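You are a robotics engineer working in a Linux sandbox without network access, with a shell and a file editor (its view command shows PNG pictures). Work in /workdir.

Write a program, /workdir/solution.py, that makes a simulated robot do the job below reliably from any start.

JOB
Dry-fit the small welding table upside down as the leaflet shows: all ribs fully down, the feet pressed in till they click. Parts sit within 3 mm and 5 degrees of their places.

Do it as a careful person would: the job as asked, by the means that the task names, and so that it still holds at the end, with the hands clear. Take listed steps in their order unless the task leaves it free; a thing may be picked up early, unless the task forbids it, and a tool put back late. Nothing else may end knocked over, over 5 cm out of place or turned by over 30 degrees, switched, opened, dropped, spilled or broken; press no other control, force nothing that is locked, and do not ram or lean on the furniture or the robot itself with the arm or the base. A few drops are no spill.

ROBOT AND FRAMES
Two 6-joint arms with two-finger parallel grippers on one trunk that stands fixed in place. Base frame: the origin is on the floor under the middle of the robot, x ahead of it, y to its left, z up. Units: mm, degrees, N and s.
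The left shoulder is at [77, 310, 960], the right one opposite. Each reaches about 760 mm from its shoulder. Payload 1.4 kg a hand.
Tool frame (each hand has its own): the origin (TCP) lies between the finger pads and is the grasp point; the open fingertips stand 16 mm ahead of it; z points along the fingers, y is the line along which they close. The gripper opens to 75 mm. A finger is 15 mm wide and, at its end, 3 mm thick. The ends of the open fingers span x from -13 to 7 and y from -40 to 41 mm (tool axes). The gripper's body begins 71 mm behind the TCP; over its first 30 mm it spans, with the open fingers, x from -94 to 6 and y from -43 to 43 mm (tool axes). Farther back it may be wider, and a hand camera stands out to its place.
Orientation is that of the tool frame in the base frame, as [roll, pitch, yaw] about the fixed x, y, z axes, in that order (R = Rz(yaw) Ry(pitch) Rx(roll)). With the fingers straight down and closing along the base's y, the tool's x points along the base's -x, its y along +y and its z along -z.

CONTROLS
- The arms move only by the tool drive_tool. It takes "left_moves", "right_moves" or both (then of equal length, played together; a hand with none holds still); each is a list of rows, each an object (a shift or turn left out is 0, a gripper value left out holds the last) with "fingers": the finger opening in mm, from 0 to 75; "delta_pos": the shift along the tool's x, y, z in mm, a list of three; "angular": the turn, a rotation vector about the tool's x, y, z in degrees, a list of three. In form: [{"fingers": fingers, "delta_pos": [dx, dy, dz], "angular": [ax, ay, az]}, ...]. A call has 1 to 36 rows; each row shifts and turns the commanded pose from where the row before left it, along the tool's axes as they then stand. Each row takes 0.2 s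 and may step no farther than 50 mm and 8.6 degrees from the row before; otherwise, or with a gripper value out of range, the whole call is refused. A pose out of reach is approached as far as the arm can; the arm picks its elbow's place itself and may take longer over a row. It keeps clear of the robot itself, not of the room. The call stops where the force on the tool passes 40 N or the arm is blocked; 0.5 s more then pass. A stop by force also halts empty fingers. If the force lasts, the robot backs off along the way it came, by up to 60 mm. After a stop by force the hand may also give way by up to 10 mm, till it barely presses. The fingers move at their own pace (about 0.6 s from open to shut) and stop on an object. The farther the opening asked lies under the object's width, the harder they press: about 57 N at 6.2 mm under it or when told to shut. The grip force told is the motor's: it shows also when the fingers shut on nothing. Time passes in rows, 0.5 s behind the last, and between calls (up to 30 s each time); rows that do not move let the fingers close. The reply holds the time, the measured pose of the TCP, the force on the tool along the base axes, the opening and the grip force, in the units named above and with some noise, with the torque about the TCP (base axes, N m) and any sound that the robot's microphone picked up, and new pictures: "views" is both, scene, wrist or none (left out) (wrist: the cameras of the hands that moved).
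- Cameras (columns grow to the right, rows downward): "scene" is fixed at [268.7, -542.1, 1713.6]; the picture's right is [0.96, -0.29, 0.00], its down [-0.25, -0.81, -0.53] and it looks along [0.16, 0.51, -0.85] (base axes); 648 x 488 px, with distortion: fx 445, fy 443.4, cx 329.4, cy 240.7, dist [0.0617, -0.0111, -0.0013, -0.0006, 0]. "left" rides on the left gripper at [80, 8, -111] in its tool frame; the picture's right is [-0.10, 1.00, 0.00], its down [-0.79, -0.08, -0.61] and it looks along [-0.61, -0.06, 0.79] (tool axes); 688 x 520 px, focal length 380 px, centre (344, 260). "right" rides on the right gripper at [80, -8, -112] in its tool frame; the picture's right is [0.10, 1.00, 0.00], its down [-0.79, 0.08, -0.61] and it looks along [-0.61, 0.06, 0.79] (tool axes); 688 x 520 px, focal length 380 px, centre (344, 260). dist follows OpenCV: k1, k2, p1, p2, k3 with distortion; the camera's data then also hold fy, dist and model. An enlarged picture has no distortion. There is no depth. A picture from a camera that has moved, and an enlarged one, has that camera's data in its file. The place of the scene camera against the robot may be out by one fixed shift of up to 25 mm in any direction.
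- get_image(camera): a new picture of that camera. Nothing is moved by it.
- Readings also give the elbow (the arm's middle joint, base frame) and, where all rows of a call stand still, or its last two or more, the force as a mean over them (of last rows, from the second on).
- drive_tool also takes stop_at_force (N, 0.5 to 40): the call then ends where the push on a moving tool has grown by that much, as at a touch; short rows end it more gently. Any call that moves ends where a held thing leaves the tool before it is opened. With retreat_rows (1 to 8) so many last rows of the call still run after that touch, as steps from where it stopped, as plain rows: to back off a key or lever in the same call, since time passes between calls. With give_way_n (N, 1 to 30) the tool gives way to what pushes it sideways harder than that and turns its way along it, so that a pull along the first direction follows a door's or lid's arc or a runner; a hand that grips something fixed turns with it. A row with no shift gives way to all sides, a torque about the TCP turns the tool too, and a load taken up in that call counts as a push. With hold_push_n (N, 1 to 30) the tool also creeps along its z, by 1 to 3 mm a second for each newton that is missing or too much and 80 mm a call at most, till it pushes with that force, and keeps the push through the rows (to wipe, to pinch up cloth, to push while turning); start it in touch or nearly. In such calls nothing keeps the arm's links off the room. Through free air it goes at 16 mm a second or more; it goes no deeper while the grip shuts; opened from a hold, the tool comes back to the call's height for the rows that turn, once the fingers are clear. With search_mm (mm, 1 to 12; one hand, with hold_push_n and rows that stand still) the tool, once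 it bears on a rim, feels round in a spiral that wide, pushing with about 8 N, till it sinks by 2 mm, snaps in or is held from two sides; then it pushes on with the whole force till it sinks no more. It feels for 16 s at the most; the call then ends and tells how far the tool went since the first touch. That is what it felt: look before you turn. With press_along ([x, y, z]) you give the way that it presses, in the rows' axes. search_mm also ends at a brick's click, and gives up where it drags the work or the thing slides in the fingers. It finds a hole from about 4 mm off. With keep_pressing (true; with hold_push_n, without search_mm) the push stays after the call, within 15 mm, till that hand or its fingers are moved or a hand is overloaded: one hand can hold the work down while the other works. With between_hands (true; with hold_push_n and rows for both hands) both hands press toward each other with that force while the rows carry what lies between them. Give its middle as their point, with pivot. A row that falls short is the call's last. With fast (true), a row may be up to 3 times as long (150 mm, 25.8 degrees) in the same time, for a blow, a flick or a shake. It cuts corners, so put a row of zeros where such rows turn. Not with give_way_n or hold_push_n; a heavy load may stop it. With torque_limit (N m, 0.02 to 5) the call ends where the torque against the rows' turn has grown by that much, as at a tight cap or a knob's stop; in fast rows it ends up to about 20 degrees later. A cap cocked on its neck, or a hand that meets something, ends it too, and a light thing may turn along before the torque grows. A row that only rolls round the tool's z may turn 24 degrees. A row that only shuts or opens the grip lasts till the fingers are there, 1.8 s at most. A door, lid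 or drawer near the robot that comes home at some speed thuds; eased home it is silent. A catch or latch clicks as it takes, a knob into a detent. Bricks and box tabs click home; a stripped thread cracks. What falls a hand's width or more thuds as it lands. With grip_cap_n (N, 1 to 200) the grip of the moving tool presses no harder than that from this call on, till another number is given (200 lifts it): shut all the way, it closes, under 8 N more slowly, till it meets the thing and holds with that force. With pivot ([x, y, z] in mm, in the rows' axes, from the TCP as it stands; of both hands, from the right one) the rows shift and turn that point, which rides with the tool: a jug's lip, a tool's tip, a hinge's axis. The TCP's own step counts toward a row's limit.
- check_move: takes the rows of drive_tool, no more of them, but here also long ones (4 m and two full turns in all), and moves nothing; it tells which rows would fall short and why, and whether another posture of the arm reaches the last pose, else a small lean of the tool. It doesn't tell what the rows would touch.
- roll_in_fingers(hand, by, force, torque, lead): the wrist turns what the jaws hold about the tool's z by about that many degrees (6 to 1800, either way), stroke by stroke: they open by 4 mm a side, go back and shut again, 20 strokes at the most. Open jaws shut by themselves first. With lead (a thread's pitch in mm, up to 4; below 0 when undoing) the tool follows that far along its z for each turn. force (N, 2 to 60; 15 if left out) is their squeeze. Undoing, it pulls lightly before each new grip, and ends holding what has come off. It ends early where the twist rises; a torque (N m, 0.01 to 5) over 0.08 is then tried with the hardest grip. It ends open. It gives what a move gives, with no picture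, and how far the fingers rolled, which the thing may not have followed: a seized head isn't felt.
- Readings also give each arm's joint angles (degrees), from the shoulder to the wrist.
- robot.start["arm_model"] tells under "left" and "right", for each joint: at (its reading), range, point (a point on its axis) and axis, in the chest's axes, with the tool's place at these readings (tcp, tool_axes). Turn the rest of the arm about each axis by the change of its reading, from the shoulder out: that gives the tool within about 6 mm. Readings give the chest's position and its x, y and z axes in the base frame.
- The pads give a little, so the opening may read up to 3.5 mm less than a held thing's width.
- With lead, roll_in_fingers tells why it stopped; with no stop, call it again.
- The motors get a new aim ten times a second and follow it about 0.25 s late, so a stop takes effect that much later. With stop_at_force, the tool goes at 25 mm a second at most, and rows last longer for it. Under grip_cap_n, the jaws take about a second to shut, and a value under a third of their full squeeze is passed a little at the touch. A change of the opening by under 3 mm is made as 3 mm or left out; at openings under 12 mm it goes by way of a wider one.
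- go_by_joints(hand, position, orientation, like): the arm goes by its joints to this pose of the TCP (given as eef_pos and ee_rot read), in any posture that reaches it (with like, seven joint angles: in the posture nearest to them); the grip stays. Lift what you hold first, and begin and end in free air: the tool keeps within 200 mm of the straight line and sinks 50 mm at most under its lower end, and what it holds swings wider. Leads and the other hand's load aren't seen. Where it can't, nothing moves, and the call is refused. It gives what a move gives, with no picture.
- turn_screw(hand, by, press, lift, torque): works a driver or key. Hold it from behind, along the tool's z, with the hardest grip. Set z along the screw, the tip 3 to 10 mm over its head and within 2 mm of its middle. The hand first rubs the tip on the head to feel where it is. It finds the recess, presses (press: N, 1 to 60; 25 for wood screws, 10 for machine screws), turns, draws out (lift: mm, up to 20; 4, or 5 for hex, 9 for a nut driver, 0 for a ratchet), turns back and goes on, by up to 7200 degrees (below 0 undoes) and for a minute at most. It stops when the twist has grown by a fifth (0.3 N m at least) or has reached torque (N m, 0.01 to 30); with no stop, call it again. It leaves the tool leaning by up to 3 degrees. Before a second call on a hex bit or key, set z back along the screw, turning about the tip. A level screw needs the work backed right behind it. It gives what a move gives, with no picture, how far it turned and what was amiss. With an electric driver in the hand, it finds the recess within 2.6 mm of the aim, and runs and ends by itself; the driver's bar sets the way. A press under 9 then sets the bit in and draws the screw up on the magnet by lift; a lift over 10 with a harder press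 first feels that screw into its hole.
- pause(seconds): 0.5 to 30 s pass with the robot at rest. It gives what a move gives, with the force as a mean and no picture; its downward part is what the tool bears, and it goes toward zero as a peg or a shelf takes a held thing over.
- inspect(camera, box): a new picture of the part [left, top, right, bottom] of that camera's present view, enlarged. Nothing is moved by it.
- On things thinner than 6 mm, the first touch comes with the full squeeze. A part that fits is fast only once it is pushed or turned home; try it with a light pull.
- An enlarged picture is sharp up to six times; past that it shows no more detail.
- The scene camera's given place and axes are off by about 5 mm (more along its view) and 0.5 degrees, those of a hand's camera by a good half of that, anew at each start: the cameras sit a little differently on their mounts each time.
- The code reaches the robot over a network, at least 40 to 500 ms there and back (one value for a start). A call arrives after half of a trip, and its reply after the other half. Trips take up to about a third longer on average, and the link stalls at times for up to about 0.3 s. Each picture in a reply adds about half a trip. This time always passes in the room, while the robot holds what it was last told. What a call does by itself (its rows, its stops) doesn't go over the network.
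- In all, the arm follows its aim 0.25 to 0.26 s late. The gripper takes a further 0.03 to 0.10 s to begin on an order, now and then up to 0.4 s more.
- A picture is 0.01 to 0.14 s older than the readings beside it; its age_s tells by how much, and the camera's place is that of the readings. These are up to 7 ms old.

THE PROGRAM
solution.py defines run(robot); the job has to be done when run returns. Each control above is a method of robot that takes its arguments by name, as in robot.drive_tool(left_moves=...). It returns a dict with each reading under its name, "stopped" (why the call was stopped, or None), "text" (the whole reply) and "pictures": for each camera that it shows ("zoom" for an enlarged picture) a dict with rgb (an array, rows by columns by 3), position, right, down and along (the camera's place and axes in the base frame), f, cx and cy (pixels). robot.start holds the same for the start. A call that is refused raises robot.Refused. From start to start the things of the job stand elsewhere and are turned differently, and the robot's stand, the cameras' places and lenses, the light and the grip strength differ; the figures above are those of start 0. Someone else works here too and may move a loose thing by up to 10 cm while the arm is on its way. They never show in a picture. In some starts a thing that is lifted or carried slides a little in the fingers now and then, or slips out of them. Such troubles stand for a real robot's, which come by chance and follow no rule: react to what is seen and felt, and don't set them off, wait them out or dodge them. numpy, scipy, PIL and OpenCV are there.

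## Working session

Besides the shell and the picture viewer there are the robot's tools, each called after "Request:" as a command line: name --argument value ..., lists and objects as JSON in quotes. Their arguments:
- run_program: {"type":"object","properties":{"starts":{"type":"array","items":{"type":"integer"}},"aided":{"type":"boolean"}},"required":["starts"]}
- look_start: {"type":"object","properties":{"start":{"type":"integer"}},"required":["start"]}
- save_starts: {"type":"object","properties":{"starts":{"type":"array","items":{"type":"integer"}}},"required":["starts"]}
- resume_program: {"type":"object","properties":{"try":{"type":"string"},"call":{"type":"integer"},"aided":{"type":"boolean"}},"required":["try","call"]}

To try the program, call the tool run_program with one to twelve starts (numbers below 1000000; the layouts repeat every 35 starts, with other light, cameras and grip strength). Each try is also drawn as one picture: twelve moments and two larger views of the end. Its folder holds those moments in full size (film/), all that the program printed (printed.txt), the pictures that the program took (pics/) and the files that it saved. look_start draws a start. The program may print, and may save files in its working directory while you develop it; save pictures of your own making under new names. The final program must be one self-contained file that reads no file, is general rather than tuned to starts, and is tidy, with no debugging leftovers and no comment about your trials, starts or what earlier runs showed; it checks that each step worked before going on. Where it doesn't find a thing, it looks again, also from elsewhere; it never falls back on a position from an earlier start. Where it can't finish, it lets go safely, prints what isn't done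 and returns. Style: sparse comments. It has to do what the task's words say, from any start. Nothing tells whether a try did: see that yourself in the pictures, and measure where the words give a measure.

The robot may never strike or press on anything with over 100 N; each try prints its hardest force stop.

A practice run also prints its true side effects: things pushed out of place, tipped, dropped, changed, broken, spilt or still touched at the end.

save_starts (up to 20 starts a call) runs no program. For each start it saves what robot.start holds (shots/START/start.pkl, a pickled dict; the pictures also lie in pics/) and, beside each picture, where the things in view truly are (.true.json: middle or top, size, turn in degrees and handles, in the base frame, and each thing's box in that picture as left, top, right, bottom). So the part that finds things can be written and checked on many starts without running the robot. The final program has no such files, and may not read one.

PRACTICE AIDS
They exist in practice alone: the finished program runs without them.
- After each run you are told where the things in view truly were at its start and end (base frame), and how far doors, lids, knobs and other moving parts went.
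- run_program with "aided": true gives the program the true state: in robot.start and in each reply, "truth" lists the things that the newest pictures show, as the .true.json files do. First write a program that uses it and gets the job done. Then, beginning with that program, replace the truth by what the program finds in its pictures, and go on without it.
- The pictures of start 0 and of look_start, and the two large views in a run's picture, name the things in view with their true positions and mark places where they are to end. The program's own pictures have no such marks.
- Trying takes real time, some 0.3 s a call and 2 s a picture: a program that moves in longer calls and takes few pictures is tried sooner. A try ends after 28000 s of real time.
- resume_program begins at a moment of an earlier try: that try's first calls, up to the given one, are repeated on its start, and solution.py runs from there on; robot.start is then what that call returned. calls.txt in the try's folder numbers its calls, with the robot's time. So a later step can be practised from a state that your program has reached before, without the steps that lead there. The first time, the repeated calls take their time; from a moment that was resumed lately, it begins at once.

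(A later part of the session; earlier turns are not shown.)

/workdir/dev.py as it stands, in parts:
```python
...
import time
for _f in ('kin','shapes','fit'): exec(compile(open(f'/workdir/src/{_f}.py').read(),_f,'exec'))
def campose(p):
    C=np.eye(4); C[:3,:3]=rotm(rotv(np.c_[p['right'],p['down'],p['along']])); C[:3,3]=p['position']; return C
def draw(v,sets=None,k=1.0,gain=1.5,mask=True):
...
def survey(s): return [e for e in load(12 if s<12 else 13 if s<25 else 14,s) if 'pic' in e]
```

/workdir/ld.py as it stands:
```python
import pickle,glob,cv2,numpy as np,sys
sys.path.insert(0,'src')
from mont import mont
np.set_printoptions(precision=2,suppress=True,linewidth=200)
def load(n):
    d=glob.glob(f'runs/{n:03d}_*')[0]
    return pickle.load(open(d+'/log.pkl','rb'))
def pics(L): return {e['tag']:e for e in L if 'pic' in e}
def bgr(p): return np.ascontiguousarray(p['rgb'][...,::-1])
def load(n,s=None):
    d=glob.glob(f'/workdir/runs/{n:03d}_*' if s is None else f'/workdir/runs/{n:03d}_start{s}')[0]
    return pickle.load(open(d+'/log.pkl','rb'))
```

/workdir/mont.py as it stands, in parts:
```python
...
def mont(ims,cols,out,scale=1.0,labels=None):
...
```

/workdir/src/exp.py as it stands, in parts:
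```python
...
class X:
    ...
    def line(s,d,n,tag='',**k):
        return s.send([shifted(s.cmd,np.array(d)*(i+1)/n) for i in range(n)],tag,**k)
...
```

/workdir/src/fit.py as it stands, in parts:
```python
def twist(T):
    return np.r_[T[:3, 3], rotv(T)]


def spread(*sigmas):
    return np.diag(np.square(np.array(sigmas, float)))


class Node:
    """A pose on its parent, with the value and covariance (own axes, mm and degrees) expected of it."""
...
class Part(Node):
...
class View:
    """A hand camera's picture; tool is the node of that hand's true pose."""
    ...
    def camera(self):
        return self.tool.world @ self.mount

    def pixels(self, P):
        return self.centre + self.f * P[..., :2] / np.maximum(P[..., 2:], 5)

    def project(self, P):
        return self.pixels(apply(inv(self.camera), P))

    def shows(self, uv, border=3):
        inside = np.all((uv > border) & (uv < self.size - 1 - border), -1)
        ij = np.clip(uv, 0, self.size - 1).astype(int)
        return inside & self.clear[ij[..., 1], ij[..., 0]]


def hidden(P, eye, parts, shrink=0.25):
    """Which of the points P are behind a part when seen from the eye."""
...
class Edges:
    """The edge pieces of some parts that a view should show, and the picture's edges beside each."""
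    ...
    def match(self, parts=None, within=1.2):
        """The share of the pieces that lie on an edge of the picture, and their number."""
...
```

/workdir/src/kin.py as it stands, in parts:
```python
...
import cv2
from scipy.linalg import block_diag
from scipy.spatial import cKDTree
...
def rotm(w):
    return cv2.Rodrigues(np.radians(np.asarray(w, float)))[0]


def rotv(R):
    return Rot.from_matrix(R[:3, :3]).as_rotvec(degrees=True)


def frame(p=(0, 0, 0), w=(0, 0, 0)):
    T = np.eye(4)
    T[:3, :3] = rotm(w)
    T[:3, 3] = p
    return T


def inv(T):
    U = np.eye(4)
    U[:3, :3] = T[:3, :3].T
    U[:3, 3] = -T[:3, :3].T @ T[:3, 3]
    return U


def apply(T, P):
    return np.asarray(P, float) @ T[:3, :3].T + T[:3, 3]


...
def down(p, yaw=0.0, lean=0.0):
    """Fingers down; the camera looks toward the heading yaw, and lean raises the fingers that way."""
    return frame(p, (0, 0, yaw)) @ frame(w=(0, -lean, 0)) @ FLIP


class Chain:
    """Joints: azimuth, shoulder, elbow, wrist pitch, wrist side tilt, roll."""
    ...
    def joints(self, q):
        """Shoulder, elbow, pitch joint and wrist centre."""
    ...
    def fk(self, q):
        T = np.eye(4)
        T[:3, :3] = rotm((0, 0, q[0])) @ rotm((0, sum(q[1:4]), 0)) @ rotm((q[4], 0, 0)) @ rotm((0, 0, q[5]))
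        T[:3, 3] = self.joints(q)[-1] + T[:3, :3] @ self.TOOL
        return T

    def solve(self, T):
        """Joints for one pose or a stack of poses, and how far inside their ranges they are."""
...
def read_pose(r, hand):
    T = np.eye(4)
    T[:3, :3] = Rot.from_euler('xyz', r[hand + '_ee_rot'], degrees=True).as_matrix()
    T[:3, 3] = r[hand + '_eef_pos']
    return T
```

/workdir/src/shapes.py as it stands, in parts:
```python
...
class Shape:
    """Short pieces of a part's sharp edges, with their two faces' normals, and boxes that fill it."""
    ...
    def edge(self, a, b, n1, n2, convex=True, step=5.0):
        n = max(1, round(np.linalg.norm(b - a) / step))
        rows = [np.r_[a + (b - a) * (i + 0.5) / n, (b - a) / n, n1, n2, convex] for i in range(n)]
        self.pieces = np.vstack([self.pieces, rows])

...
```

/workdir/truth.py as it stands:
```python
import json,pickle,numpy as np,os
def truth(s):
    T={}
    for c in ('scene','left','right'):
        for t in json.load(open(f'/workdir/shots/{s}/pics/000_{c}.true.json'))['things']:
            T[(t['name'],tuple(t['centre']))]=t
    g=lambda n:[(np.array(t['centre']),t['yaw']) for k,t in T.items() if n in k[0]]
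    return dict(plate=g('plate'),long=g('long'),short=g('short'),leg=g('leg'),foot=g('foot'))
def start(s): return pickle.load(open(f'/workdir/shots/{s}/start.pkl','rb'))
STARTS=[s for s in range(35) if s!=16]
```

```bash
cd /workdir
cat > src/model.py <<'E'


def finger_outline(gap):
    s, front = Shape([[(0, 0, 0), (0, 0, 0)]]), np.array([1.0, 0, 0])
    for side in (-1, 1):
        P = [np.array([8.0, side * (gap / 2 + y), z]) for y, z in ((0, 10.6), (1.6, 9.6), (6.3, -16.4), (21, -51.4))]
        for a, b in zip(P, P[1:]):
            s.edge(a, b, front, front, step=2.5)
    return s


def camera_pose(picture):
    return frame(picture['position'], rotv(np.c_[picture['right'], picture['down'], picture['along']]))


def true_mount(mount, shots):
    """The camera's place on the gripper, from the fingers' outline in some (picture, opening) pairs."""
    fingers = Node(np.eye(4), spread(3.5, 3, 3.5, 0.3, 0.3, 0.3))
    for picture, gap in shots:
        view, part = View(picture, Node(np.eye(4)), mount, gap), Part('foot', np.eye(4), None, fingers)
        view.clear[:], part.shape = True, finger_outline(gap)
        before = fingers.T, fingers.post
        good = fit([view], [part], [fingers], [])[0].match()[0] > 0.7
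        fingers.expect(*((fingers.T, fingers.post) if good else before))
    return inv(fingers.T) @ mount


class Model(Chain):
    """Where the tool truly is at given joint readings: joint offsets, base shift, tool twist and sag."""
    SIGMA = np.array([2, 2, 2, 2.5, 2.5, 2.5, 12, 12, 5, 0.7, 0.7, 0.1, 2, 2, 2, 0.4, 0.4, 0.4, 0.2, 0.3, 1, 1])
    DRIFT = np.array([0.1, 0.08, 0.08, 0.12, 0.12, 0.12] + [0] * 16)
    PLAY = spread(0.4, 0.4, 0.4, 0.08, 0.08, 0.08)

    def __init__(self, start, hand):
        super().__init__(start, hand)
        self.theta, self.P, self.learnt_at = np.zeros(22), np.diag(self.SIGMA ** 2), None

    def jacobian(self, q, point):
        """Shift of a point (mm) and turn, per radian of each joint."""
        J, turn = self.joints(q), rotm((0, 0, q[0]))
        wrist = turn @ rotm((0, sum(q[1:4]), 0))
        axes = np.array([(0, 0, 1), turn[:, 1], turn[:, 1], turn[:, 1], wrist[:, 0], wrist @ rotm((q[4], 0, 0))[:, 2]])
        return np.c_[np.cross(axes, point - np.array([self.base, *J, J[3]])), axes].T

    def gravity(self, q, load):
        """Torques (N m) of the arm's weight and of a load (N) at the TCP."""
        J, T = self.joints(q), self.fk(q)
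        weights = ((12, (J[0] + J[1]) / 2, 2), (10, (J[1] + J[2]) / 2, 3), (6, J[2], 3),
                   (10, apply(T, (-44, 0, -110)), 6), (load, T[:3, 3], 6))
        return sum(-w / 1000 * self.jacobian(q, p)[2] * (np.arange(6) < n) for w, p, n in weights)

    def bend(self, theta, torque):
        return theta[:6] + np.r_[0, theta[18:] * torque[1:5], 0]

    def ends(self, theta):
        return frame(self.base + theta[6:9], theta[9:12]) @ frame(-self.base), frame(theta[12:15], theta[15:18])

    def pose(self, q, theta, torque):
        B, E = self.ends(theta)
        return B @ self.fk(q + self.bend(theta, torque)) @ E

    def true(self, q, load=0.0):
        return self.pose(q, self.theta, self.gravity(q, load))

    def aim(self, T, load=0.0):
        """The joint readings at which the tool is truly at T."""
        B, E = self.ends(self.theta)
        q = self.solve(inv(B) @ T @ inv(E))[0]
        return q - self.bend(self.theta, self.gravity(q - self.theta[:6], load))

    def loosened(self, q):
        moved = 0.0 if self.learnt_at is None else min(np.linalg.norm(q - self.learnt_at) / 40, 1.0)
        return self.P + np.diag(self.DRIFT ** 2) * moved

    def expect(self, node, q, load):
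        torque = self.gravity(q, load)
        T = self.pose(q, self.theta, torque)
        H = np.array([twist(inv(T) @ self.pose(q, self.theta + 0.01 * d, torque)) for d in np.eye(22)]).T * 100
        node.expect(T, H @ self.loosened(q) @ H.T + self.PLAY)
        node.q, node.H = q, H
        return node

    def learn(self, node):
        """Carries what a fit found for a node made by expect over to the parameters."""
        P = self.loosened(node.q)
        K = P @ node.H.T @ np.linalg.inv(node.cov)
        self.theta = self.theta + K @ twist(inv(node.T0) @ node.T)
        self.P, self.learnt_at = P - K @ (node.cov - node.post) @ K.T, node.q
E
cat > src/find.py <<'E'


class Grid:
    """A level raster: rows along x, columns along y."""

    def __init__(self, low, high, step):
        self.low, self.step = np.array(low, float), step
        self.xy = np.dstack(np.meshgrid(*[np.arange(a, b, step) for a, b in zip(low, high)], indexing='ij'))
        self.size = self.xy.shape[:2]

    def index(self, xy):
        return (np.asarray(xy)[..., :2] - self.low) / self.step

    def at(self, values, xy):
        i = np.clip(np.round(self.index(xy)).astype(int), 0, np.array(self.size) - 1)
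        return values[i[..., 0], i[..., 1]]

    def rectify(self, view, z):
        """The view's log colours on the level z, and how well it sees each cell."""
        P = apply(inv(view.camera), np.dstack([self.xy, np.full(self.size, z)])).astype(np.float32)
        uv = view.pixels(P).astype(np.float32)
        distance = np.linalg.norm(P, axis=-1)
        seen = cv2.erode((view.shows(uv) & (P[..., 2] > 40)).astype(np.uint8), np.ones((5, 5), np.uint8))
        slope = (view.camera[2, 3] - z) / distance
        weight = seen * (slope > 0.3) * slope * np.minimum(300 / distance, 1) ** 2
        return cv2.remap(view.log, uv, None, cv2.INTER_LINEAR), weight.astype(np.float32)

    def colours(self, views, z):
        """The median of the views' log colours, and where there is one."""
        stack = [self.rectify(v, z) for v in views]
        count = sum(w > 0.05 for _, w in stack)
        ranked = np.sort([np.where(w[..., None] > 0.05, c, 99) for c, w in stack], 0)
        return np.take_along_axis(ranked, (np.maximum(count - 1, 0) // 2)[None, ..., None], 0)[0], count > 0

    def stamp(self, points, values):
        """The spectrum of a template that has these values at these offsets."""
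        out = np.zeros(self.size, np.complex64)
        i = np.round(points[:, :2] / self.step).astype(int) % self.size
        np.add.at(out, (i[:, 0], i[:, 1]), values)
        return np.conj(fft2(out))

    def best(self, field, templates, yaws):
        """For each cell, the best score of the templates and its yaw."""
        spectrum, score, turn = fft2(field), np.full(self.size, -9.0), np.zeros(self.size)
        for yaw in yaws:
            s = ifft2(spectrum * self.stamp(*templates(yaw))).real
            turn, score = np.where(s > score, yaw, turn), np.maximum(s, score)
        return score, turn

    def peaks(self, score, turn, z, apart, count):
        size = 2 * int(apart / self.step) + 1
        i, j = np.nonzero(score >= cv2.dilate(score, np.ones((size, size), np.uint8)))
        order = np.argsort(-score[i, j])[:count]
        return [(score[a, b], frame((*self.xy[a, b], z), (0, 0, turn[a, b]))) for a, b in zip(i[order], j[order])]


def warmth(colours):
    return colours[..., 0] - colours[..., 2]


def plate_guesses(views):
    """The plate is a grey, even rectangle on the brown bench."""
    grid = Grid((100, -512), (868, 512), 4.0)
    colours, seen = grid.colours(views, BENCH + 6)
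    warm = warmth(colours)
    bench = np.percentile(warm[seen], 75)
    rough = cv2.blur(np.abs(cv2.Laplacian(np.minimum(colours[..., 1], 6), cv2.CV_32F)), (5, 5))
    field = seen * (np.clip((bench - warm) / (bench - np.percentile(warm[seen], 15)), 0, 1) - np.minimum(rough * 2, 0.5) - 0.3)
    P = Grid((-174, -124), (175, 125), 4.0).xy.reshape(-1, 2)
    inside = np.all(np.abs(P) < (150, 100), 1)
    values = np.where(inside, 1 / inside.sum(), -0.7 / (~inside).sum())
    found = grid.best(field, lambda yaw: (P @ rotm((0, 0, yaw))[:2, :2].T, values), range(0, 180, 3))
    return [T for _, T in grid.peaks(*found, BENCH + 6, 40, 4)]
E
sed -i 's/^from scipy.linalg/from scipy.fft import fft2, ifft2\nfrom scipy.linalg/' src/kin.py
sed -i "s/for _f in ('kin','shapes','fit')/for _f in [x for x in ('kin','shapes','fit','model','find','space','plan','arm','job') if os.path.exists(f'\/workdir\/src\/{x}.py')]/" dev.py
cat > t16.py <<'E'
from dev import *
def tyaw(T): return np.degrees(np.arctan2(T[1,0],T[0,0]))
def calib(s,verbose=True):
    L=survey(s); st=start(s); A={}; V=[]
    for h in ('left','right'):
        es=[e for e in L if e['h']==h]; m=Model(st,h); A[h]=m
        m0=inv(read_pose(st,h))@campose(st['pictures'][h])
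        closed={**es[1]['pic'],'rgb':np.median([e['pic']['rgb'] for e in es[1:6]],0).astype(np.uint8)}
        m.mount=true_mount(m0,[(closed,0),(es[0]['pic'],75)]); m.F=twist(m0@inv(m.mount))
        for e in es:
            v=View(e['pic'],m.expect(Node(np.eye(4)),m.solve(read_pose(e['r'],h))[0],0),m.mount,e['r'][h+'_finger_gap']); v.h=h; V.append(v)
    t0=time.time(); G=plate_guesses(V); t1=time.time(); plate=Part('plate',G[0]); c,y=truth(s)['plate'][0]
    out=f"{s} guess err {G[0][:2,3]-c[:2]} {(tyaw(G[0])-y+90)%180-90:.1f} |"
    for h,m in A.items():
        vs=[v for v in V if v.h==h]; vs.sort(key=lambda v:-Edges(v,[plate],[]).weight.sum()); todo=vs; n=0
        for rnd in range(2):
            rest=[]
            for v in todo:
                m.expect(v.tool,v.tool.q,0)
                if Edges(v,[plate],[]).weight.sum()<25: continue
                share,count=fit([v],[plate],[v.tool])[0].match(); d=twist(inv(v.tool.T0)@v.tool.T); mh=d@np.linalg.solve(v.tool.cov,d)
                ok=share>(.8 if n==0 else .7) and count>(80 if n==0 else 25) and mh<30
                if ok: m.learn(v.tool); n+=1; v.meas=(v.tool.T.copy(),v.tool.post.copy(),count)
                else: rest.append(v)
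                if rnd==0: out+=f" {share:.2f}/{mh:.0f}{'' if ok else '!'}"
            todo=rest
        out+=' |'
        for v in vs: m.expect(v.tool,v.tool.q,0)
    if verbose: print(out,'%.1f %.1f'%(t1-t0,time.time()-t1))
    return A,V,plate
if __name__=='__main__':
    TH=[];F=[]
    for s in STARTS:
        A,V,plate=calib(s); TH+=[m.theta for m in A.values()]; F+=[m.F for m in A.values()]
    print(np.mean(TH,0),np.std(TH,0),np.mean(F[::2],0),np.mean(F[1::2],0),np.std(F,0),sep='\n')
E
python3 t16.py
```

```text
0 guess err [ 6. -1.] -3.0 | 0.99/5 0.95/5 0.94/2 0.98/4 1.00/1 0.99/4 1.00/7 0.98/0 0.95/1 1.00/1 | 0.90/1 0.83/5 0.87/6 0.95/5 0.94/9 0.95/1 0.97/5 0.95/1 0.95/3 0.98/1 | 0.2 1.0
1 guess err [-1.  6.] -1.0 | 0.97/1 0.98/5 0.98/1 0.96/4 0.92/3 0.96/4 0.99/1 1.00/0 1.00/1 | 1.00/1 0.98/3 0.99/5 0.99/4 0.99/0 0.99/3 0.99/1 0.91/0 1.00/1 | 0.2 0.9
2 guess err [-5. -1.] 0.0 | 0.97/3 0.97/4 0.98/1 1.00/2 0.98/2 0.97/4 1.00/4 1.00/0 | 1.00/0 0.99/2 0.99/9 0.99/4 1.00/3 1.00/1 1.00/0 1.00/2 0.99/1 | 0.2 0.9
3 guess err [ 2. -4.] -1.0 | 1.00/2 0.99/4 0.99/2 0.99/4 0.96/3 1.00/6 0.95/1 1.00/0 0.89/0 | 0.93/1 0.97/3 0.99/1 0.99/4 0.97/2 0.98/2 1.00/0 1.00/0 1.00/1 | 0.2 0.9
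4 guess err [ 2. 12.] 3.0 | 1.00/1 1.00/4 0.99/3 1.00/4 0.95/0 1.00/2 0.99/3 1.00/1 0.95/1 | 0.92/5 0.97/1 0.97/5 0.99/2 0.97/6 0.97/2 0.98/6 0.96/1 0.97/5 1.00/1 | 0.2 1.0
5 guess err [-4.  1.] 1.0 | 0.98/1 0.96/2 0.98/2 1.00/3 0.97/1 1.00/2 1.00/4 0.98/0 1.00/2 1.00/3 | 0.97/1 0.97/0 0.98/5 0.99/2 1.00/2 0.99/0 1.00/3 1.00/0 0.99/1 1.00/0 | 0.2 1.1
6 guess err [-3. 10.] 1.0 | 0.99/1 0.96/2 0.99/2 1.00/3 0.95/1 0.93/3 0.88/1 1.00/1 1.00/0 0.87/1 | 1.00/2 0.98/3 1.00/6 0.98/3 0.93/3 0.99/3 0.96/3 0.97/2 1.00/2 0.89/2 | 0.2 1.0
7 guess err [ 5. -8.] 1.0 | 0.91/1 0.90/1 0.91/3 0.94/4 0.92/7 0.99/5 0.87/1 0.87/0 0.84/2 | 0.96/2 0.98/1 0.94/4 0.96/4 0.96/1 0.99/3 0.98/1 0.94/0 0.97/0 | 0.2 0.9
8 guess err [ 4. -7.] 3.0 | 0.96/2 0.98/6 0.92/3 0.99/12 0.67/2! 0.99/4 0.96/3 0.98/2 0.98/2 | 0.98/1 0.94/6 0.96/15 0.99/3 0.97/1 0.99/2 0.98/1 1.00/1 0.99/2 | 0.2 1.0
9 guess err [18.  0.] 1.0 | 0.90/2 0.95/5 0.92/0 0.98/4 0.98/2 0.97/5 0.98/0 0.84/1 0.94/2 | 0.98/6 1.00/1 0.97/4 1.00/4 0.99/1 0.92/2 1.00/1 0.92/0 1.00/0 | 0.2 0.9
10 guess err [ 24. -18.] 3.0 | 1.00/14 1.00/3 1.00/4 0.96/5 0.78/2 1.00/5 0.81/4 0.63/1! 0.84/2 | 0.49/10! 0.97/20 0.99/12 0.70/5! 0.99/9 1.00/6 0.98/0 1.00/2 1.00/2 1.00/0 | 0.2 1.1
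11 guess err [-12.   3.] 2.0 | 0.97/1 0.95/3 0.99/1 0.96/4 0.94/1 1.00/3 0.93/2 0.80/0 1.00/0 | 0.95/5 1.00/3 1.00/1 1.00/5 0.97/1 0.98/1 0.96/2 1.00/1 0.92/3 | 0.2 0.9
12 guess err [-8. -3.] 0.0 | 1.00/1 1.00/4 0.99/1 0.98/1 1.00/2 1.00/0 1.00/3 1.00/2 1.00/2 1.00/3 | 1.00/2 0.99/4 0.99/1 1.00/1 1.00/3 1.00/1 1.00/2 1.00/1 1.00/3 1.00/0 | 0.2 1.0
13 guess err [12.  9.] 1.0 | 0.93/4 0.99/6 0.95/3 0.84/3 0.99/5 0.95/2 0.80/1 1.00/2 1.00/2 0.72/3 | 0.97/3 0.89/9 0.95/2 0.89/4 0.76/3 0.87/4 0.94/1 0.88/0 0.83/1 | 0.2 0.9
14 guess err [18. -6.] 1.0 | 0.98/4 0.98/7 0.99/1 1.00/4 0.97/1 0.98/0 0.94/2 0.99/1 0.95/2 1.00/1 | 0.94/9 0.96/7 0.94/5 0.96/2 0.99/4 0.98/1 0.91/6 1.00/5 0.94/1 1.00/0 | 0.2 1.0
15 guess err [6. 7.] 3.0 | 1.00/1 1.00/2 1.00/3 0.99/4 1.00/3 1.00/2 1.00/2 1.00/1 1.00/1 | 1.00/4 0.98/1 1.00/4 1.00/4 1.00/0 0.96/2 1.00/3 1.00/0 1.00/1 | 0.2 0.8
17 guess err [  5. -13.] 0.0 | 0.95/2 0.92/5 0.96/2 0.96/3 0.96/1 1.00/3 0.98/3 0.99/0 0.95/1 1.00/1 | 0.95/1 0.98/1 0.97/5 0.97/1 0.98/1 1.00/0 0.98/2 1.00/1 1.00/1 | 0.2 1.0
18 guess err [ 7. -6.] 2.0 | 1.00/7 0.99/1 0.99/3 1.00/3 1.00/3 0.99/6 1.00/1 1.00/1 1.00/3 1.00/0 | 0.99/1 0.96/8 0.98/5 1.00/4 1.00/5 0.99/2 0.99/2 1.00/0 0.99/4 1.00/0 | 0.2 0.9
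19 guess err [2. 2.] 1.0 | 1.00/2 1.00/3 1.00/2 1.00/5 1.00/1 0.93/2 0.82/2 0.81/1 0.61/0! | 1.00/0 1.00/1 1.00/2 1.00/1 0.97/2 1.00/4 1.00/1 1.00/1 1.00/2 1.00/1 | 0.2 0.9
20 guess err [0. 7.] 0.0 | 0.98/3 0.97/4 0.96/3 1.00/2 0.85/4 0.99/6 0.93/1 0.96/1 0.83/1 | 0.93/3 0.94/3 0.98/2 0.92/1 0.96/5 0.97/3 0.95/1 0.98/0 0.99/1 | 0.2 0.9
21 guess err [16.  7.] 3.0 | 1.00/2 0.98/6 0.99/3 1.00/4 0.90/3 0.99/7 0.92/4 0.90/1 0.86/1 | 0.99/4 1.00/8 0.99/6 1.00/8 1.00/8 1.00/4 1.00/2 0.99/2 1.00/1 1.00/2 | 0.2 1.0
22 guess err [ 7. 10.] 3.0 | 0.97/1 0.99/3 0.95/3 0.97/4 0.99/6 1.00/5 0.99/1 1.00/0 1.00/0 | 0.99/4 1.00/8 0.99/5 0.99/7 0.99/1 0.99/2 1.00/0 1.00/0 1.00/3 1.00/1 | 0.2 1.0
23 guess err [-9.  0.] 1.0 | 1.00/3 0.99/2 0.98/1 0.99/3 1.00/3 0.99/4 1.00/0 1.00/0 1.00/0 | 0.98/1 0.99/3 0.97/0 0.99/3 0.97/1 0.99/2 1.00/1 1.00/1 1.00/1 1.00/0 | 0.2 0.9
24 guess err [-22. -10.] 1.0 | 0.95/12 0.93/2 0.97/2 0.99/7 0.92/3 0.82/1 0.58/1! 0.71/2 | 0.90/5 0.96/6 0.94/3 0.97/6 0.91/3 0.93/1 0.95/1 0.98/2 0.91/2 | 0.2 1.0
25 guess err [-8. -5.] 1.0 | 1.00/0 1.00/2 1.00/2 1.00/4 1.00/2 0.99/1 1.00/1 1.00/0 1.00/0 | 0.96/3 1.00/1 0.99/0 1.00/3 0.99/2 0.99/1 0.99/0 1.00/1 1.00/1 | 0.2 0.9
26 guess err [ 10. -10.] -1.0 | 0.93/3 1.00/4 0.96/3 0.91/9 0.97/3 0.85/4 0.93/1 0.78/0 0.96/2 | 0.90/2 0.95/1 0.93/6 0.87/3 0.96/5 0.93/3 0.89/2 0.94/4 0.92/9 | 0.2 0.9
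27 guess err [ 2. 18.] -1.0 | 0.94/5 0.97/1 0.90/3 0.93/7 0.88/1 0.97/2 0.82/1 0.76/1 0.97/0 | 0.96/5 0.94/5 0.96/0 0.98/3 0.96/2 1.00/6 0.98/2 0.96/0 0.96/2 | 0.2 0.9
28 guess err [ 9. -4.] -2.0 | 0.97/3 0.93/5 0.98/2 0.95/5 0.92/2 0.95/1 0.87/2 0.99/1 0.94/1 1.00/1 | 0.98/2 0.98/6 0.96/3 0.98/3 0.97/2 0.97/7 0.96/4 0.98/1 1.00/3 1.00/1 | 0.2 0.9
29 guess err [ 13. -13.] 1.0 | 0.97/7 0.94/6 0.99/0 0.99/5 1.00/4 0.99/1 0.99/3 1.00/0 1.00/1 | 0.98/5 0.97/2 0.97/8 0.98/7 1.00/2 1.00/2 0.98/2 1.00/0 1.00/2 1.00/1 | 0.2 0.9
30 guess err [-12.  10.] 1.0 | 0.95/6 0.93/2 0.93/4 0.95/2 0.96/4 0.99/2 0.99/1 1.00/1 0.95/1 | 0.99/2 0.94/1 0.93/5 0.99/3 0.98/3 0.99/4 0.99/1 0.98/1 1.00/0 | 0.2 0.9
31 guess err [-3. -1.] -1.0 | 0.99/1 0.98/3 0.99/1 0.98/1 0.99/3 0.97/3 0.99/1 0.98/1 0.99/1 | 1.00/2 0.99/3 0.96/1 1.00/1 1.00/1 1.00/2 0.99/0 1.00/0 0.99/1 | 0.2 0.8
32 guess err [-3. -8.] -2.0 | 0.97/2 0.97/6 0.99/2 1.00/7 0.99/3 1.00/5 1.00/0 1.00/0 1.00/2 | 0.97/0 0.98/2 0.99/5 0.98/1 1.00/4 0.98/2 1.00/1 0.97/1 1.00/2 | 0.2 0.9
33 guess err [16. -6.] 1.0 | 0.96/2 0.97/4 0.98/2 0.96/1 0.98/2 1.00/2 | 0.94/5 0.99/5 0.97/4 0.93/2 0.99/5 0.99/1 0.94/1 0.99/0 0.99/2 | 0.2 0.9
34 guess err [-6. 13.] 2.0 | 0.97/4 0.98/4 0.99/5 1.00/4 1.00/2 0.87/2 0.91/1 0.96/1 0.69/1! | 0.97/3 0.96/4 0.99/2 1.00/8 1.00/4 1.00/2 0.99/3 1.00/1 1.00/0 | 0.2 0.9
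[ 0.77 -0.09  0.07  0.9   0.01  0.39  7.67 -5.71 -3.6   0.01 -0.76  0.    0.13 -0.09 -0.27 -0.01  0.13  0.01  0.04  0.04  0.42  0.76]
[ 1.62  0.32  0.27  1.66  1.39  2.13 18.98 13.77  1.88  0.23  0.25  0.    0.38  0.36  0.35  0.14  0.07  0.06  0.02  0.06  0.24  0.26]
[ 0.09  1.11 -0.55  0.02  0.06  0.04]
[ 0.11 -0.91  0.14 -0.    0.07 -0.05]
[2.54 2.33 2.52 0.17 0.13 0.18]
```

```bash
cd /workdir; python3 - <<'E'
import re
s=open('src/model.py').read()
s=s.replace("""    SIGMA = np.array([2, 2, 2, 2.5, 2.5, 2.5, 12, 12, 5, 0.7, 0.7, 0.1, 2, 2, 2, 0.4, 0.4, 0.4, 0.2, 0.3, 1, 1])
""","""    MEAN = np.array([0, 0, 0, 0.9, 0, 0, 0, 0, -3.6, 0, -0.8, 0, 0, 0, 0, 0, 0.1, 0, 0.04, 0.04, 0.5, 0.8])
    SIGMA = np.array([1, 0.6, 0.6, 2, 2, 2.5, 18, 18, 3, 0.4, 0.4, 2, 1, 1, 1, 0.3, 0.3, 0.3, 0.1, 0.15, 0.5, 0.5])
""").replace("np.zeros(22), np.diag","self.MEAN.copy(), np.diag")
open('src/model.py','w').write(s)
E
cat >> src/find.py <<'E'


def edge_field(grid, views, z):
    """The views' edges on the level z, with doubled angles; what truly lies on that level adds up."""
    total, weights = 0, 0
    for view in views:
        colours, weight = grid.rectify(view, z)
        g = cv2.Sobel(colours, cv2.CV_32F, 0, 1) + 1j * cv2.Sobel(colours, cv2.CV_32F, 1, 0)
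        g = (g ** 2).mean(-1) + 2 * ((g - g.mean(-1, keepdims=True)) ** 2).mean(-1)
        size = np.abs(g)
        total, weights = total + weight * g / (0.6 * cv2.dilate(size, np.ones((3, 3))) + 0.4 * size + 0.05), weights + weight
    return total / (weights + 0.25)


def guesses(grid, views, kind, rest, yaws, count):
    """Likely poses of a part that stands as in the pose rest, by the outline of its top."""
    S = SHAPES[kind].pieces
    P, along = apply(rest, S[:, :3]), S[:, 3:6] @ rest[:3, :3].T
    z = P[:, 2].max()
    top = (P[:, 2] > z - 0.5) & (np.abs(along[:, 2]) < 0.1)
    P, along = np.vstack([P[top] + k * along[top] for k in (-1 / 3, 0, 1 / 3)]), np.tile(along[top], (3, 1))
    values = -np.exp(2j * np.arctan2(along[:, 1], along[:, 0])) / len(P)
    found = grid.best(edge_field(grid, views, z), lambda yaw: (P @ rotm((0, 0, yaw)).T, values * np.exp(2j * np.radians(yaw))), yaws)
    return [(score, T @ rest) for score, T in grid.peaks(*found, 0, 14, count)]
E
cat > t17.py <<'E'
from t16 import *
def gauge(s,plate):
    c,y=truth(s)['plate'][0]; y0=tyaw(plate.T); y=y0+((y-y0+90)%180-90)
    return plate.T@inv(frame((*c[:2],746),(0,0,y)))
if __name__=='__main__':
  for s in STARTS[::3]:
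    A,V,plate=calib(s,False); G=gauge(s,plate); tr=truth(s); grid=Grid((130,-700),(898,700),2.0); out=f'{s}:'
    for kind,key,z,yaws,n in (('long','long',797,range(-50,50,1),7),('cross','short',792,range(-50,50,2),9),('leg','leg',860,range(0,90,10),7),('foot','foot',764,range(0,90,10),7)):
        t0=time.time(); R=guesses(grid,V,kind,frame((0,0,z)),yaws,n); C=apply(G,[c for c,_ in tr[key]])
        out+=f'\n  {kind} {time.time()-t0:.1f}s '+' '.join(f"{sc:.2f}/{np.linalg.norm(C[:,:2]-T[:2,3],axis=1).min():.0f}" for sc,T in R)
    print(out)
E
python3 t17.py
```

```text
0:
  long 1.3s 0.51/0 0.51/0 0.50/0 0.50/0 0.40/36 0.39/34 0.39/32
  cross 1.2s 0.60/1 0.57/1 0.57/1 0.56/1 0.56/2 0.53/1 0.48/473 0.47/468 0.46/432
  leg 1.0s 0.44/2 0.43/0 0.38/1 0.34/1 0.25/29 0.24/28 0.21/717
  foot 1.0s 0.51/179 0.49/247 0.48/83 0.45/3 0.27/160 0.26/174 0.23/198
3:
  long 1.4s 0.53/2 0.51/1 0.49/2 0.46/1 0.41/65 0.41/35 0.39/65
  cross 1.2s 0.64/2 0.64/1 0.62/2 0.61/3 0.58/1 0.54/2 0.44/455 0.43/489 0.42/504
  leg 1.1s 0.48/1 0.44/2 0.44/2 0.43/0 0.25/622 0.24/166 0.21/160
  foot 1.1s 0.53/411 0.53/487 0.46/267 0.43/1 0.31/381 0.30/479 0.28/550
6:
  long 1.4s 0.56/2 0.56/2 0.55/2 0.49/1 0.44/65 0.42/68 0.41/64
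  cross 1.2s 0.63/11 0.62/13 0.62/8 0.60/14 0.57/1 0.54/2 0.54/1 0.53/39 0.53/19
  leg 1.1s 0.43/3 0.35/2 0.33/3 0.24/117 0.21/533 0.21/75 0.20/99
  foot 1.1s 0.51/338 0.50/180 0.44/2 0.44/86 0.29/128 0.28/128 0.24/231
9:
  long 1.4s 0.55/2 0.54/1 0.54/2 0.51/3 0.40/62 0.40/34 0.40/69
  cross 1.2s 0.66/1 0.65/21 0.64/1 0.63/2 0.61/0 0.60/1 0.59/24 0.53/33 0.44/77
  leg 1.1s 0.46/2 0.44/1 0.42/3 0.33/2 0.25/25 0.23/726 0.23/50
  foot 1.0s 0.52/2 0.51/361 0.44/191 0.43/179 0.30/227 0.29/97 0.27/255
12:
  long 1.4s 0.51/1 0.50/2 0.50/2 0.48/1 0.42/35 0.41/63 0.40/36
  cross 1.2s 0.67/2 0.66/2 0.64/3 0.63/1 0.63/1 0.61/24 0.60/2 0.58/25 0.56/26
  leg 1.1s 0.43/4 0.43/5 0.41/5 0.40/4 0.23/192 0.21/110 0.21/23
  foot 1.1s 0.55/470 0.49/360 0.46/372 0.46/2 0.24/287 0.22/258 0.21/325
15:
  long 1.4s 0.56/1 0.55/0 0.55/1 0.54/1 0.43/64 0.40/36 0.40/64
  cross 1.2s 0.60/2 0.59/0 0.57/3 0.57/2 0.57/5 0.57/1 0.36/370 0.36/476 0.36/371
  leg 1.0s 0.44/2 0.43/4 0.37/3 0.35/2 0.27/140 0.27/214 0.23/581
  foot 1.0s 0.53/564 0.48/446 0.48/667 0.37/1 0.27/209 0.25/559 0.23/593
19:
  long 1.3s 0.47/1 0.45/1 0.45/1 0.44/0 0.36/65 0.34/624 0.33/66
  cross 1.1s 0.59/1 0.58/1 0.58/1 0.57/0 0.55/1 0.54/0 0.35/520 0.35/484 0.35/521
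  leg 1.0s 0.40/3 0.39/2 0.37/3 0.31/1 0.24/456 0.21/475 0.21/334
  foot 1.0s 0.52/343 0.51/273 0.51/487 0.43/0 0.34/352 0.32/434 0.28/323
22:
  long 1.3s 0.49/2 0.46/1 0.45/2 0.45/3 0.38/625 0.37/620 0.36/62
  cross 1.2s 0.60/7 0.59/7 0.59/10 0.58/15 0.58/10 0.57/11 0.56/21 0.55/5 0.51/42
  leg 1.1s 0.47/4 0.44/1 0.37/3 0.36/1 0.24/485 0.22/459 0.22/93
  foot 1.1s 0.49/2 0.48/120 0.45/98 0.45/147 0.30/184 0.29/214 0.27/191
25:
  long 1.3s 0.63/0 0.62/2 0.61/1 0.59/1 0.48/66 0.47/66 0.45/67
  cross 1.2s 0.66/2 0.65/3 0.64/2 0.64/3 0.63/2 0.62/3 0.62/20 0.59/23 0.58/21
  leg 1.0s 0.56/1 0.46/1 0.42/1 0.41/1 0.28/531 0.23/492 0.23/131
  foot 1.0s 0.56/84 0.54/2 0.52/362 0.51/278 0.27/318 0.26/197 0.25/248
28:
  long 1.3s 0.52/1 0.51/2 0.51/1 0.50/2 0.40/36 0.40/65 0.39/35
  cross 1.1s 0.66/1 0.64/1 0.62/1 0.60/1 0.59/1 0.57/1 0.49/51 0.44/476 0.43/440
  leg 1.0s 0.48/1 0.42/2 0.41/1 0.41/3 0.21/26 0.20/545 0.19/503
  foot 1.0s 0.58/333 0.50/80 0.47/4 0.40/152 0.24/102 0.23/74 0.22/866
31:
  long 1.3s 0.50/2 0.50/2 0.49/0 0.49/1 0.36/33 0.35/66 0.35/66
  cross 1.2s 0.59/0 0.58/0 0.58/3 0.56/4 0.54/1 0.54/2 0.36/451 0.35/485 0.35/410
  leg 1.0s 0.46/2 0.42/2 0.36/2 0.31/1 0.24/294 0.22/129 0.22/310
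  foot 1.1s 0.48/249 0.48/0 0.43/225 0.42/92 0.27/475 0.24/103 0.24/555
34:
  long 1.3s 0.53/2 0.52/3 0.51/4 0.49/2 0.39/32 0.37/36 0.37/63
  cross 1.2s 0.64/0 0.61/3 0.61/4 0.60/4 0.58/0 0.58/2 0.44/542 0.44/535 0.44/548
  leg 1.0s 0.47/4 0.43/3 0.42/4 0.37/5 0.23/666 0.23/976 0.22/225
  foot 1.0s 0.53/232 0.52/471 0.52/2 0.48/75 0.26/206 0.25/44 0.24/776
```

```bash
cd /workdir; cat > t18.py <<'E'
from t17 import *
ims=[]
for s,kind,key,z in ((9,'long','long',797),(25,'cross','short',792)):
    A,V,plate=calib(s,False); G=gauge(s,plate); tr=truth(s)
    C=apply(G,[c for c,_ in tr[key]]).mean(0); grid=Grid(C[:2]-(190,190),C[:2]+(190,190),2.0)
    R=guesses(grid,V,kind,frame((0,0,z)),np.arange(-50,50,.5),4); W=frame((*C[:2],740),(0,0,tyaw(R[0][1])))
    parts=[Part(kind,frame(apply(G,[*c[:2],z]),(0,0,tyaw(W)))) for c,_ in tr[key]]
    for zz in (748,764):
        X,Y=np.meshgrid(np.arange(-170,170,.75),np.arange(-150,150,.75),indexing='ij'); P=apply(W,np.dstack([X,Y,np.full_like(X,zz-740)])); S=0;N=1e-6
        for v in V:
            uv=v.project(P); d=np.linalg.norm(P-v.camera[:3,3],axis=-1); ok=v.shows(uv)&(apply(inv(v.camera),P)[...,2]>50)&~hidden(P.reshape(-1,3),v.camera[:3,3],parts).reshape(X.shape)
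            w=ok*(300/d)**8; S=S+cv2.remap(v.rgb,uv.astype(np.float32),None,cv2.INTER_CUBIC)*w[...,None]; N=N+w[...,None]
        im=cv2.convertScaleAbs((S/N)[...,::-1].copy(),alpha=2)
        for k in range(-160,170,20): cv2.line(im,(0,int((k+170)/.75)),(6+8*(k%100==0),int((k+170)/.75)),(0,255,0))
        for k in range(-140,150,20): cv2.line(im,(int((k+150)/.75),0),(int((k+150)/.75),6+8*(k%100==0)),(0,255,0))
        ims.append(im)
mont(ims,4,'v/m.png')
E
python3 t18.py
```

```text
(no output)
```

View /workdir/v/m.png

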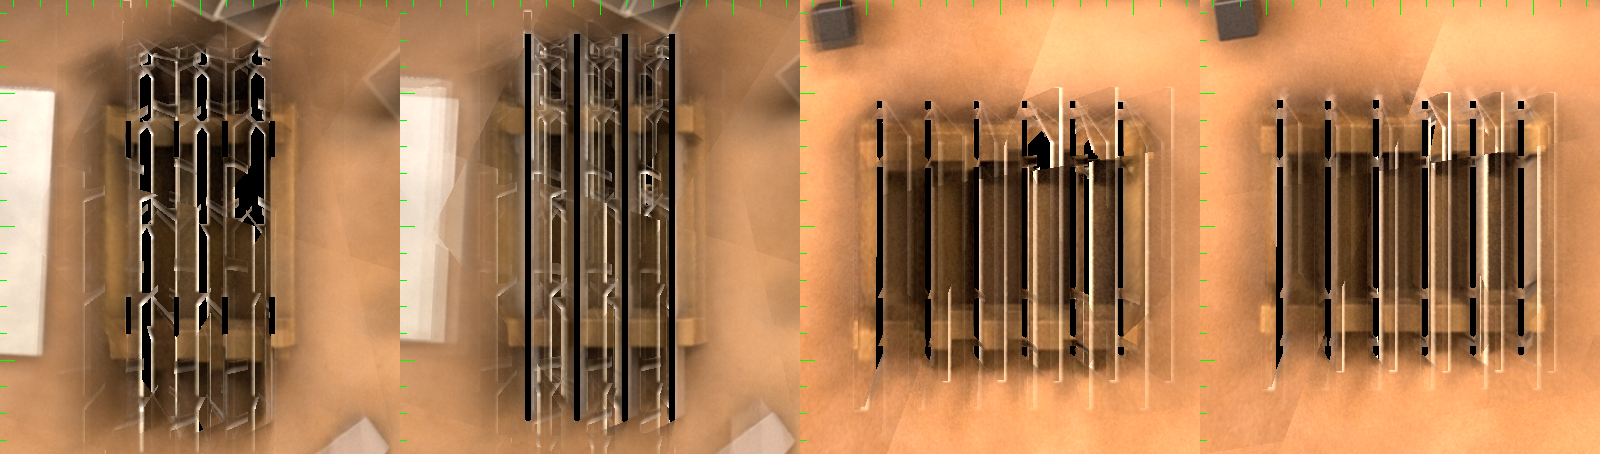

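```bash
cd /workdir; cat > t19.py <<'E'
from t17 import *
from scipy.optimize import least_squares
ims=[]
for s in (4,10,25,33):
    A,V,plate=calib(s,False); pts=[]
    for v in V:
        g=v.log.min(-1); m=((g>np.log(165))&v.clear).astype(np.uint8); m=cv2.morphologyEx(m,cv2.MORPH_CLOSE,np.ones((15,15),np.uint8)); m=cv2.morphologyEx(m,cv2.MORPH_OPEN,np.ones((15,15),np.uint8))
        cs,_=cv2.findContours(m,cv2.RETR_EXTERNAL,cv2.CHAIN_APPROX_NONE); P=[]
        for c in cs:
            if cv2.contourArea(c)<5000: continue
            c=c[::6,0].astype(float); ok=v.shows(c,6)&(cv2.erode(v.clear.astype(np.uint8),np.ones((13,13)))[c[:,1].astype(int),c[:,0].astype(int)]>0); P+=list(c[ok])
        if len(P)>20: pts.append((v,np.array(P)))
    def corners(p):
        x,y,yaw,W,S,a=p; T=frame((x,y,740),(0,0,yaw))@frame(w=(0,-a,0)); return apply(T,[(0,-W/2,0),(0,W/2,0),(S,W/2,0),(S,-W/2,0)])
    def res(p):
        C=corners(p); R=[]
        for v,P in pts:
            c=v.project(C); d=[]
            for a,b in zip(c,np.roll(c,-1,0)):
                t=np.clip((P-a)@(b-a)/((b-a)@(b-a)),0,1); d.append(np.linalg.norm(P-a-t[:,None]*(b-a),axis=1))
            R.append(np.min(d,0))
        return np.concatenate(R)
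    p=np.array([plate.T[0,3]+190,plate.T[1,3],0,380,270,60.])
    for fs in (30,10,3): p=least_squares(res,p,loss='cauchy',f_scale=fs).x
    print(s,p,np.median(res(p)),plate.T[:2,3],corners(p)[2])
    if s==4:
        for k in (4,15):
            v=V[k+1+(k>=10)]; im=draw(v,None,1,1.2); C=corners(p); cv2.polylines(im,[v.project(C).astype(np.int32)],True,(0,0,255)); ims.append(im)
mont(ims,2,'v/m.png')
E
python3 t19.py
```

```text
4 [694.33 -88.69   8.52 419.46 299.12  61.88] 18.64199658151913 [488. -56.] [ 802.66  139.61 1003.82]
10 [ 901.42  484.44  -23.57 1302.2   450.65  -23.22] 20.919180882216637 [460. -64.] [1541.35  915.63  562.31]
25 [632.31  78.75   0.74 414.45 175.9   62.3 ] 15.58869233701709 [384.   0.] [711.38 287.02 895.75]
33 [725.26 -54.99  -4.43 364.55 160.57  87.08] 23.592390511263297 [ 384. -100.] [747.48 126.11 900.36]
```

View /workdir/v/m.png

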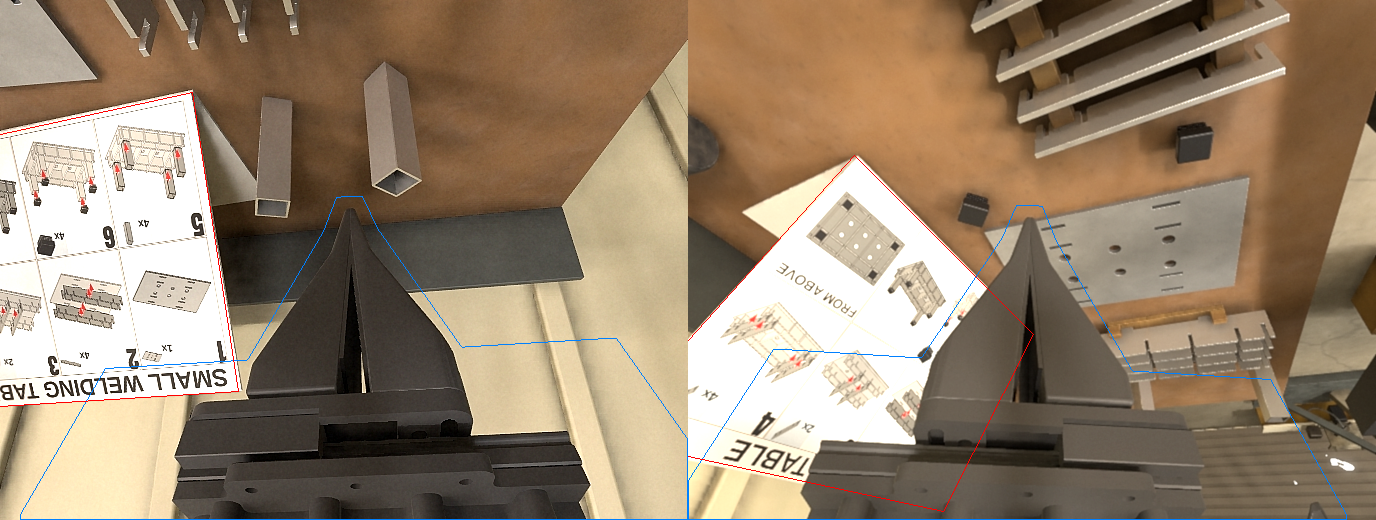

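```bash
cd /workdir
cat > t20.py <<'E'
from dev import *
st=start(0); C=[Chain(st,h) for h in ('left','right')]
def grasps(us,z,leans,heads): return np.array([frame((u,0,z))@down((0,0,0),h,a) for u in us for a in leans for h in heads])
def run(Ls):
    G={'long':(grasps((0,-25,25),-8,[a for a in(-15,0,10,20,30,40) if a<=Ls[0]],(0,180)),12),'cross':(grasps((0,-25,25),-8,[a for a in(-15,0,10,20,30,40) if a<=Ls[0]],(0,180)),50),
       'leg':(grasps((0,),-12,[a for a in(0,15,25,35,45,55) if a<=Ls[1]],(0,90,180,270)),50),'foot':(grasps((0,),2,[a for a in(0,15,25,35,45,55) if a<=Ls[2]],(0,90,180,270)),22)}
    goals={'long':[frame((0,y,44)) for y in LONG_Y],'cross':[frame((x,0,44),(0,0,90)) for x in CROSS_X],'leg':[frame((a*117,b*67,120)) for a in(-1,1) for b in(-1,1)],'foot':[frame((a*117,b*67,130)) for a in(-1,1) for b in(-1,1)]}
    for yaw in (0,20,45,90):
        for y in (0,-60,-110):
            out=[]
            for k in G:
                best=0
                for x in range(280,600,10):
                    P=frame((x,y,746),(0,0,yaw)); T=P@np.array(goals[k])[:,None]@G[k][0][None]; T[...,2,3]+=G[k][1]
                    room=np.array([c.solve(T)[1] for c in C]); 
                    if room.max((0,2)).min()>4: best=x
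                out.append(best)
            print(f'yaw {yaw} y {y}:',out,end='   ')
        print()
run((30,45,45)); print(); run((40,55,55))
E
python3 t20.py
```

```text
yaw 0 y 0: [590, 420, 540, 540]   yaw 0 y -60: [590, 430, 500, 500]   yaw 0 y -110: [590, 440, 520, 520]   
yaw 20 y 0: [590, 470, 510, 510]   yaw 20 y -60: [590, 440, 520, 520]   yaw 20 y -110: [590, 420, 550, 550]   
yaw 45 y 0: [570, 540, 510, 510]   yaw 45 y -60: [590, 520, 510, 510]   yaw 45 y -110: [590, 500, 520, 520]   
yaw 90 y 0: [470, 590, 590, 590]   yaw 90 y -60: [490, 590, 580, 580]   yaw 90 y -110: [500, 590, 550, 550]   

yaw 0 y 0: [590, 430, 580, 580]   yaw 0 y -60: [590, 440, 540, 550]   yaw 0 y -110: [590, 450, 570, 570]   
yaw 20 y 0: [590, 500, 560, 560]   yaw 20 y -60: [590, 480, 570, 570]   yaw 20 y -110: [590, 460, 590, 590]   
yaw 45 y 0: [590, 580, 550, 550]   yaw 45 y -60: [590, 570, 550, 550]   yaw 45 y -110: [590, 550, 560, 560]   
yaw 90 y 0: [480, 590, 590, 590]   yaw 90 y -60: [500, 590, 590, 590]   yaw 90 y -110: [500, 590, 590, 590]   
```

```bash
cd /workdir; cat > t21.py <<'E'
from dev import *
D=[]
for s in STARTS:
    L=[e for e in load(12 if s<12 else 13 if s<25 else 14,s) if 'pic' not in e]; st=start(s)
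    for h in ('left','right'):
        m=Model(st,h); prev=m.solve(read_pose(st,h))[0]
        for e in [e for e in L if e['h']==h]:
            qc=m.solve(e['cmd'])[0]; q=m.solve(read_pose(e['r'],h))[0]; D.append((s,h=='left',qc,q-qc,qc-prev,m.gravity(q,0),np.array(e['r'][h+'_joint angles']),q)); prev=qc
pickle.dump(D,open('lag.pkl','wb'))
S,H,Q,E,M,G,JA,QM=[np.array(x) for x in zip(*D)]
print('joint readings vs ik',JA[5],QM[5],JA[17],QM[17])
key=S*2+H
for j in range(6):
    ok=np.abs(M[:,j])>4; X=np.c_[np.sign(M[:,j]),np.sign(M[:,j])*np.abs(G[:,j]),G[:,j]]
    Z=np.c_[X,np.eye(key.max()+1)[key]]; c=np.linalg.lstsq(Z[ok],E[ok,j],rcond=None)[0]; r=E[ok,j]-Z[ok]@c; off=c[3:][np.unique(key)]
    per=np.array([np.linalg.lstsq(np.c_[X[:,0],np.ones(len(X))][ok&(key==k)],E[ok&(key==k),j],rcond=None)[0] for k in np.unique(key)])
    print(j,'sign, sign*|g|, g',c[:3],'offset %.2f sd %.2f'%(off.mean(),off.std()),'res %.2f'%r.std(),'g range',np.percentile(G[:,j],[5,95]),'per-arm d,off',per.mean(0),per.std(0))
E
python3 t21.py
```

```text
joint readings vs ik [ 6.1 34.5  0.  60.1 56.9 93.3  5.8] [-6.1  34.49 60.06 56.92 -3.27 -5.8 ] [ 6.5 34.8  0.  60.2 57.3 93.5  5.8] [ 6.46 34.74 60.28 57.27  3.46  5.81]
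0 sign, sign*|g|, g [-0.2  0.   0. ] offset -0.00 sd 0.08 res 0.17 g range [0. 0.] per-arm d,off [-0.2 -0. ] [0.06 0.08]
1 sign, sign*|g|, g [-0.11 -0.06  0.02] offset -0.00 sd 0.11 res 0.20 g range [ 3.58 10.65] per-arm d,off [-0.52  0.07] [0.06 0.11]
2 sign, sign*|g|, g [ 2.64 -0.56 -0.  ] offset 0.00 sd 0.17 res 0.33 g range [5.27 5.84] per-arm d,off [-0.39 -0.01] [0.1  0.17]
3 sign, sign*|g|, g [-0.3  0.  -0. ] offset 0.01 sd 0.16 res 0.33 g range [-0.    0.61] per-arm d,off [-0.3   0.01] [0.11 0.16]
4 sign, sign*|g|, g [-0.3  -1.22 -1.06] offset -0.00 sd 0.06 res 0.13 g range [-0.11  0.11] per-arm d,off [-0.32 -0.  ] [0.06 0.06]
5 sign, sign*|g|, g [-0.31  0.   -0.  ] offset -0.00 sd 0.07 res 0.18 g range [-0.  0.] per-arm d,off [-0.31 -0.  ] [0.06 0.07]
```

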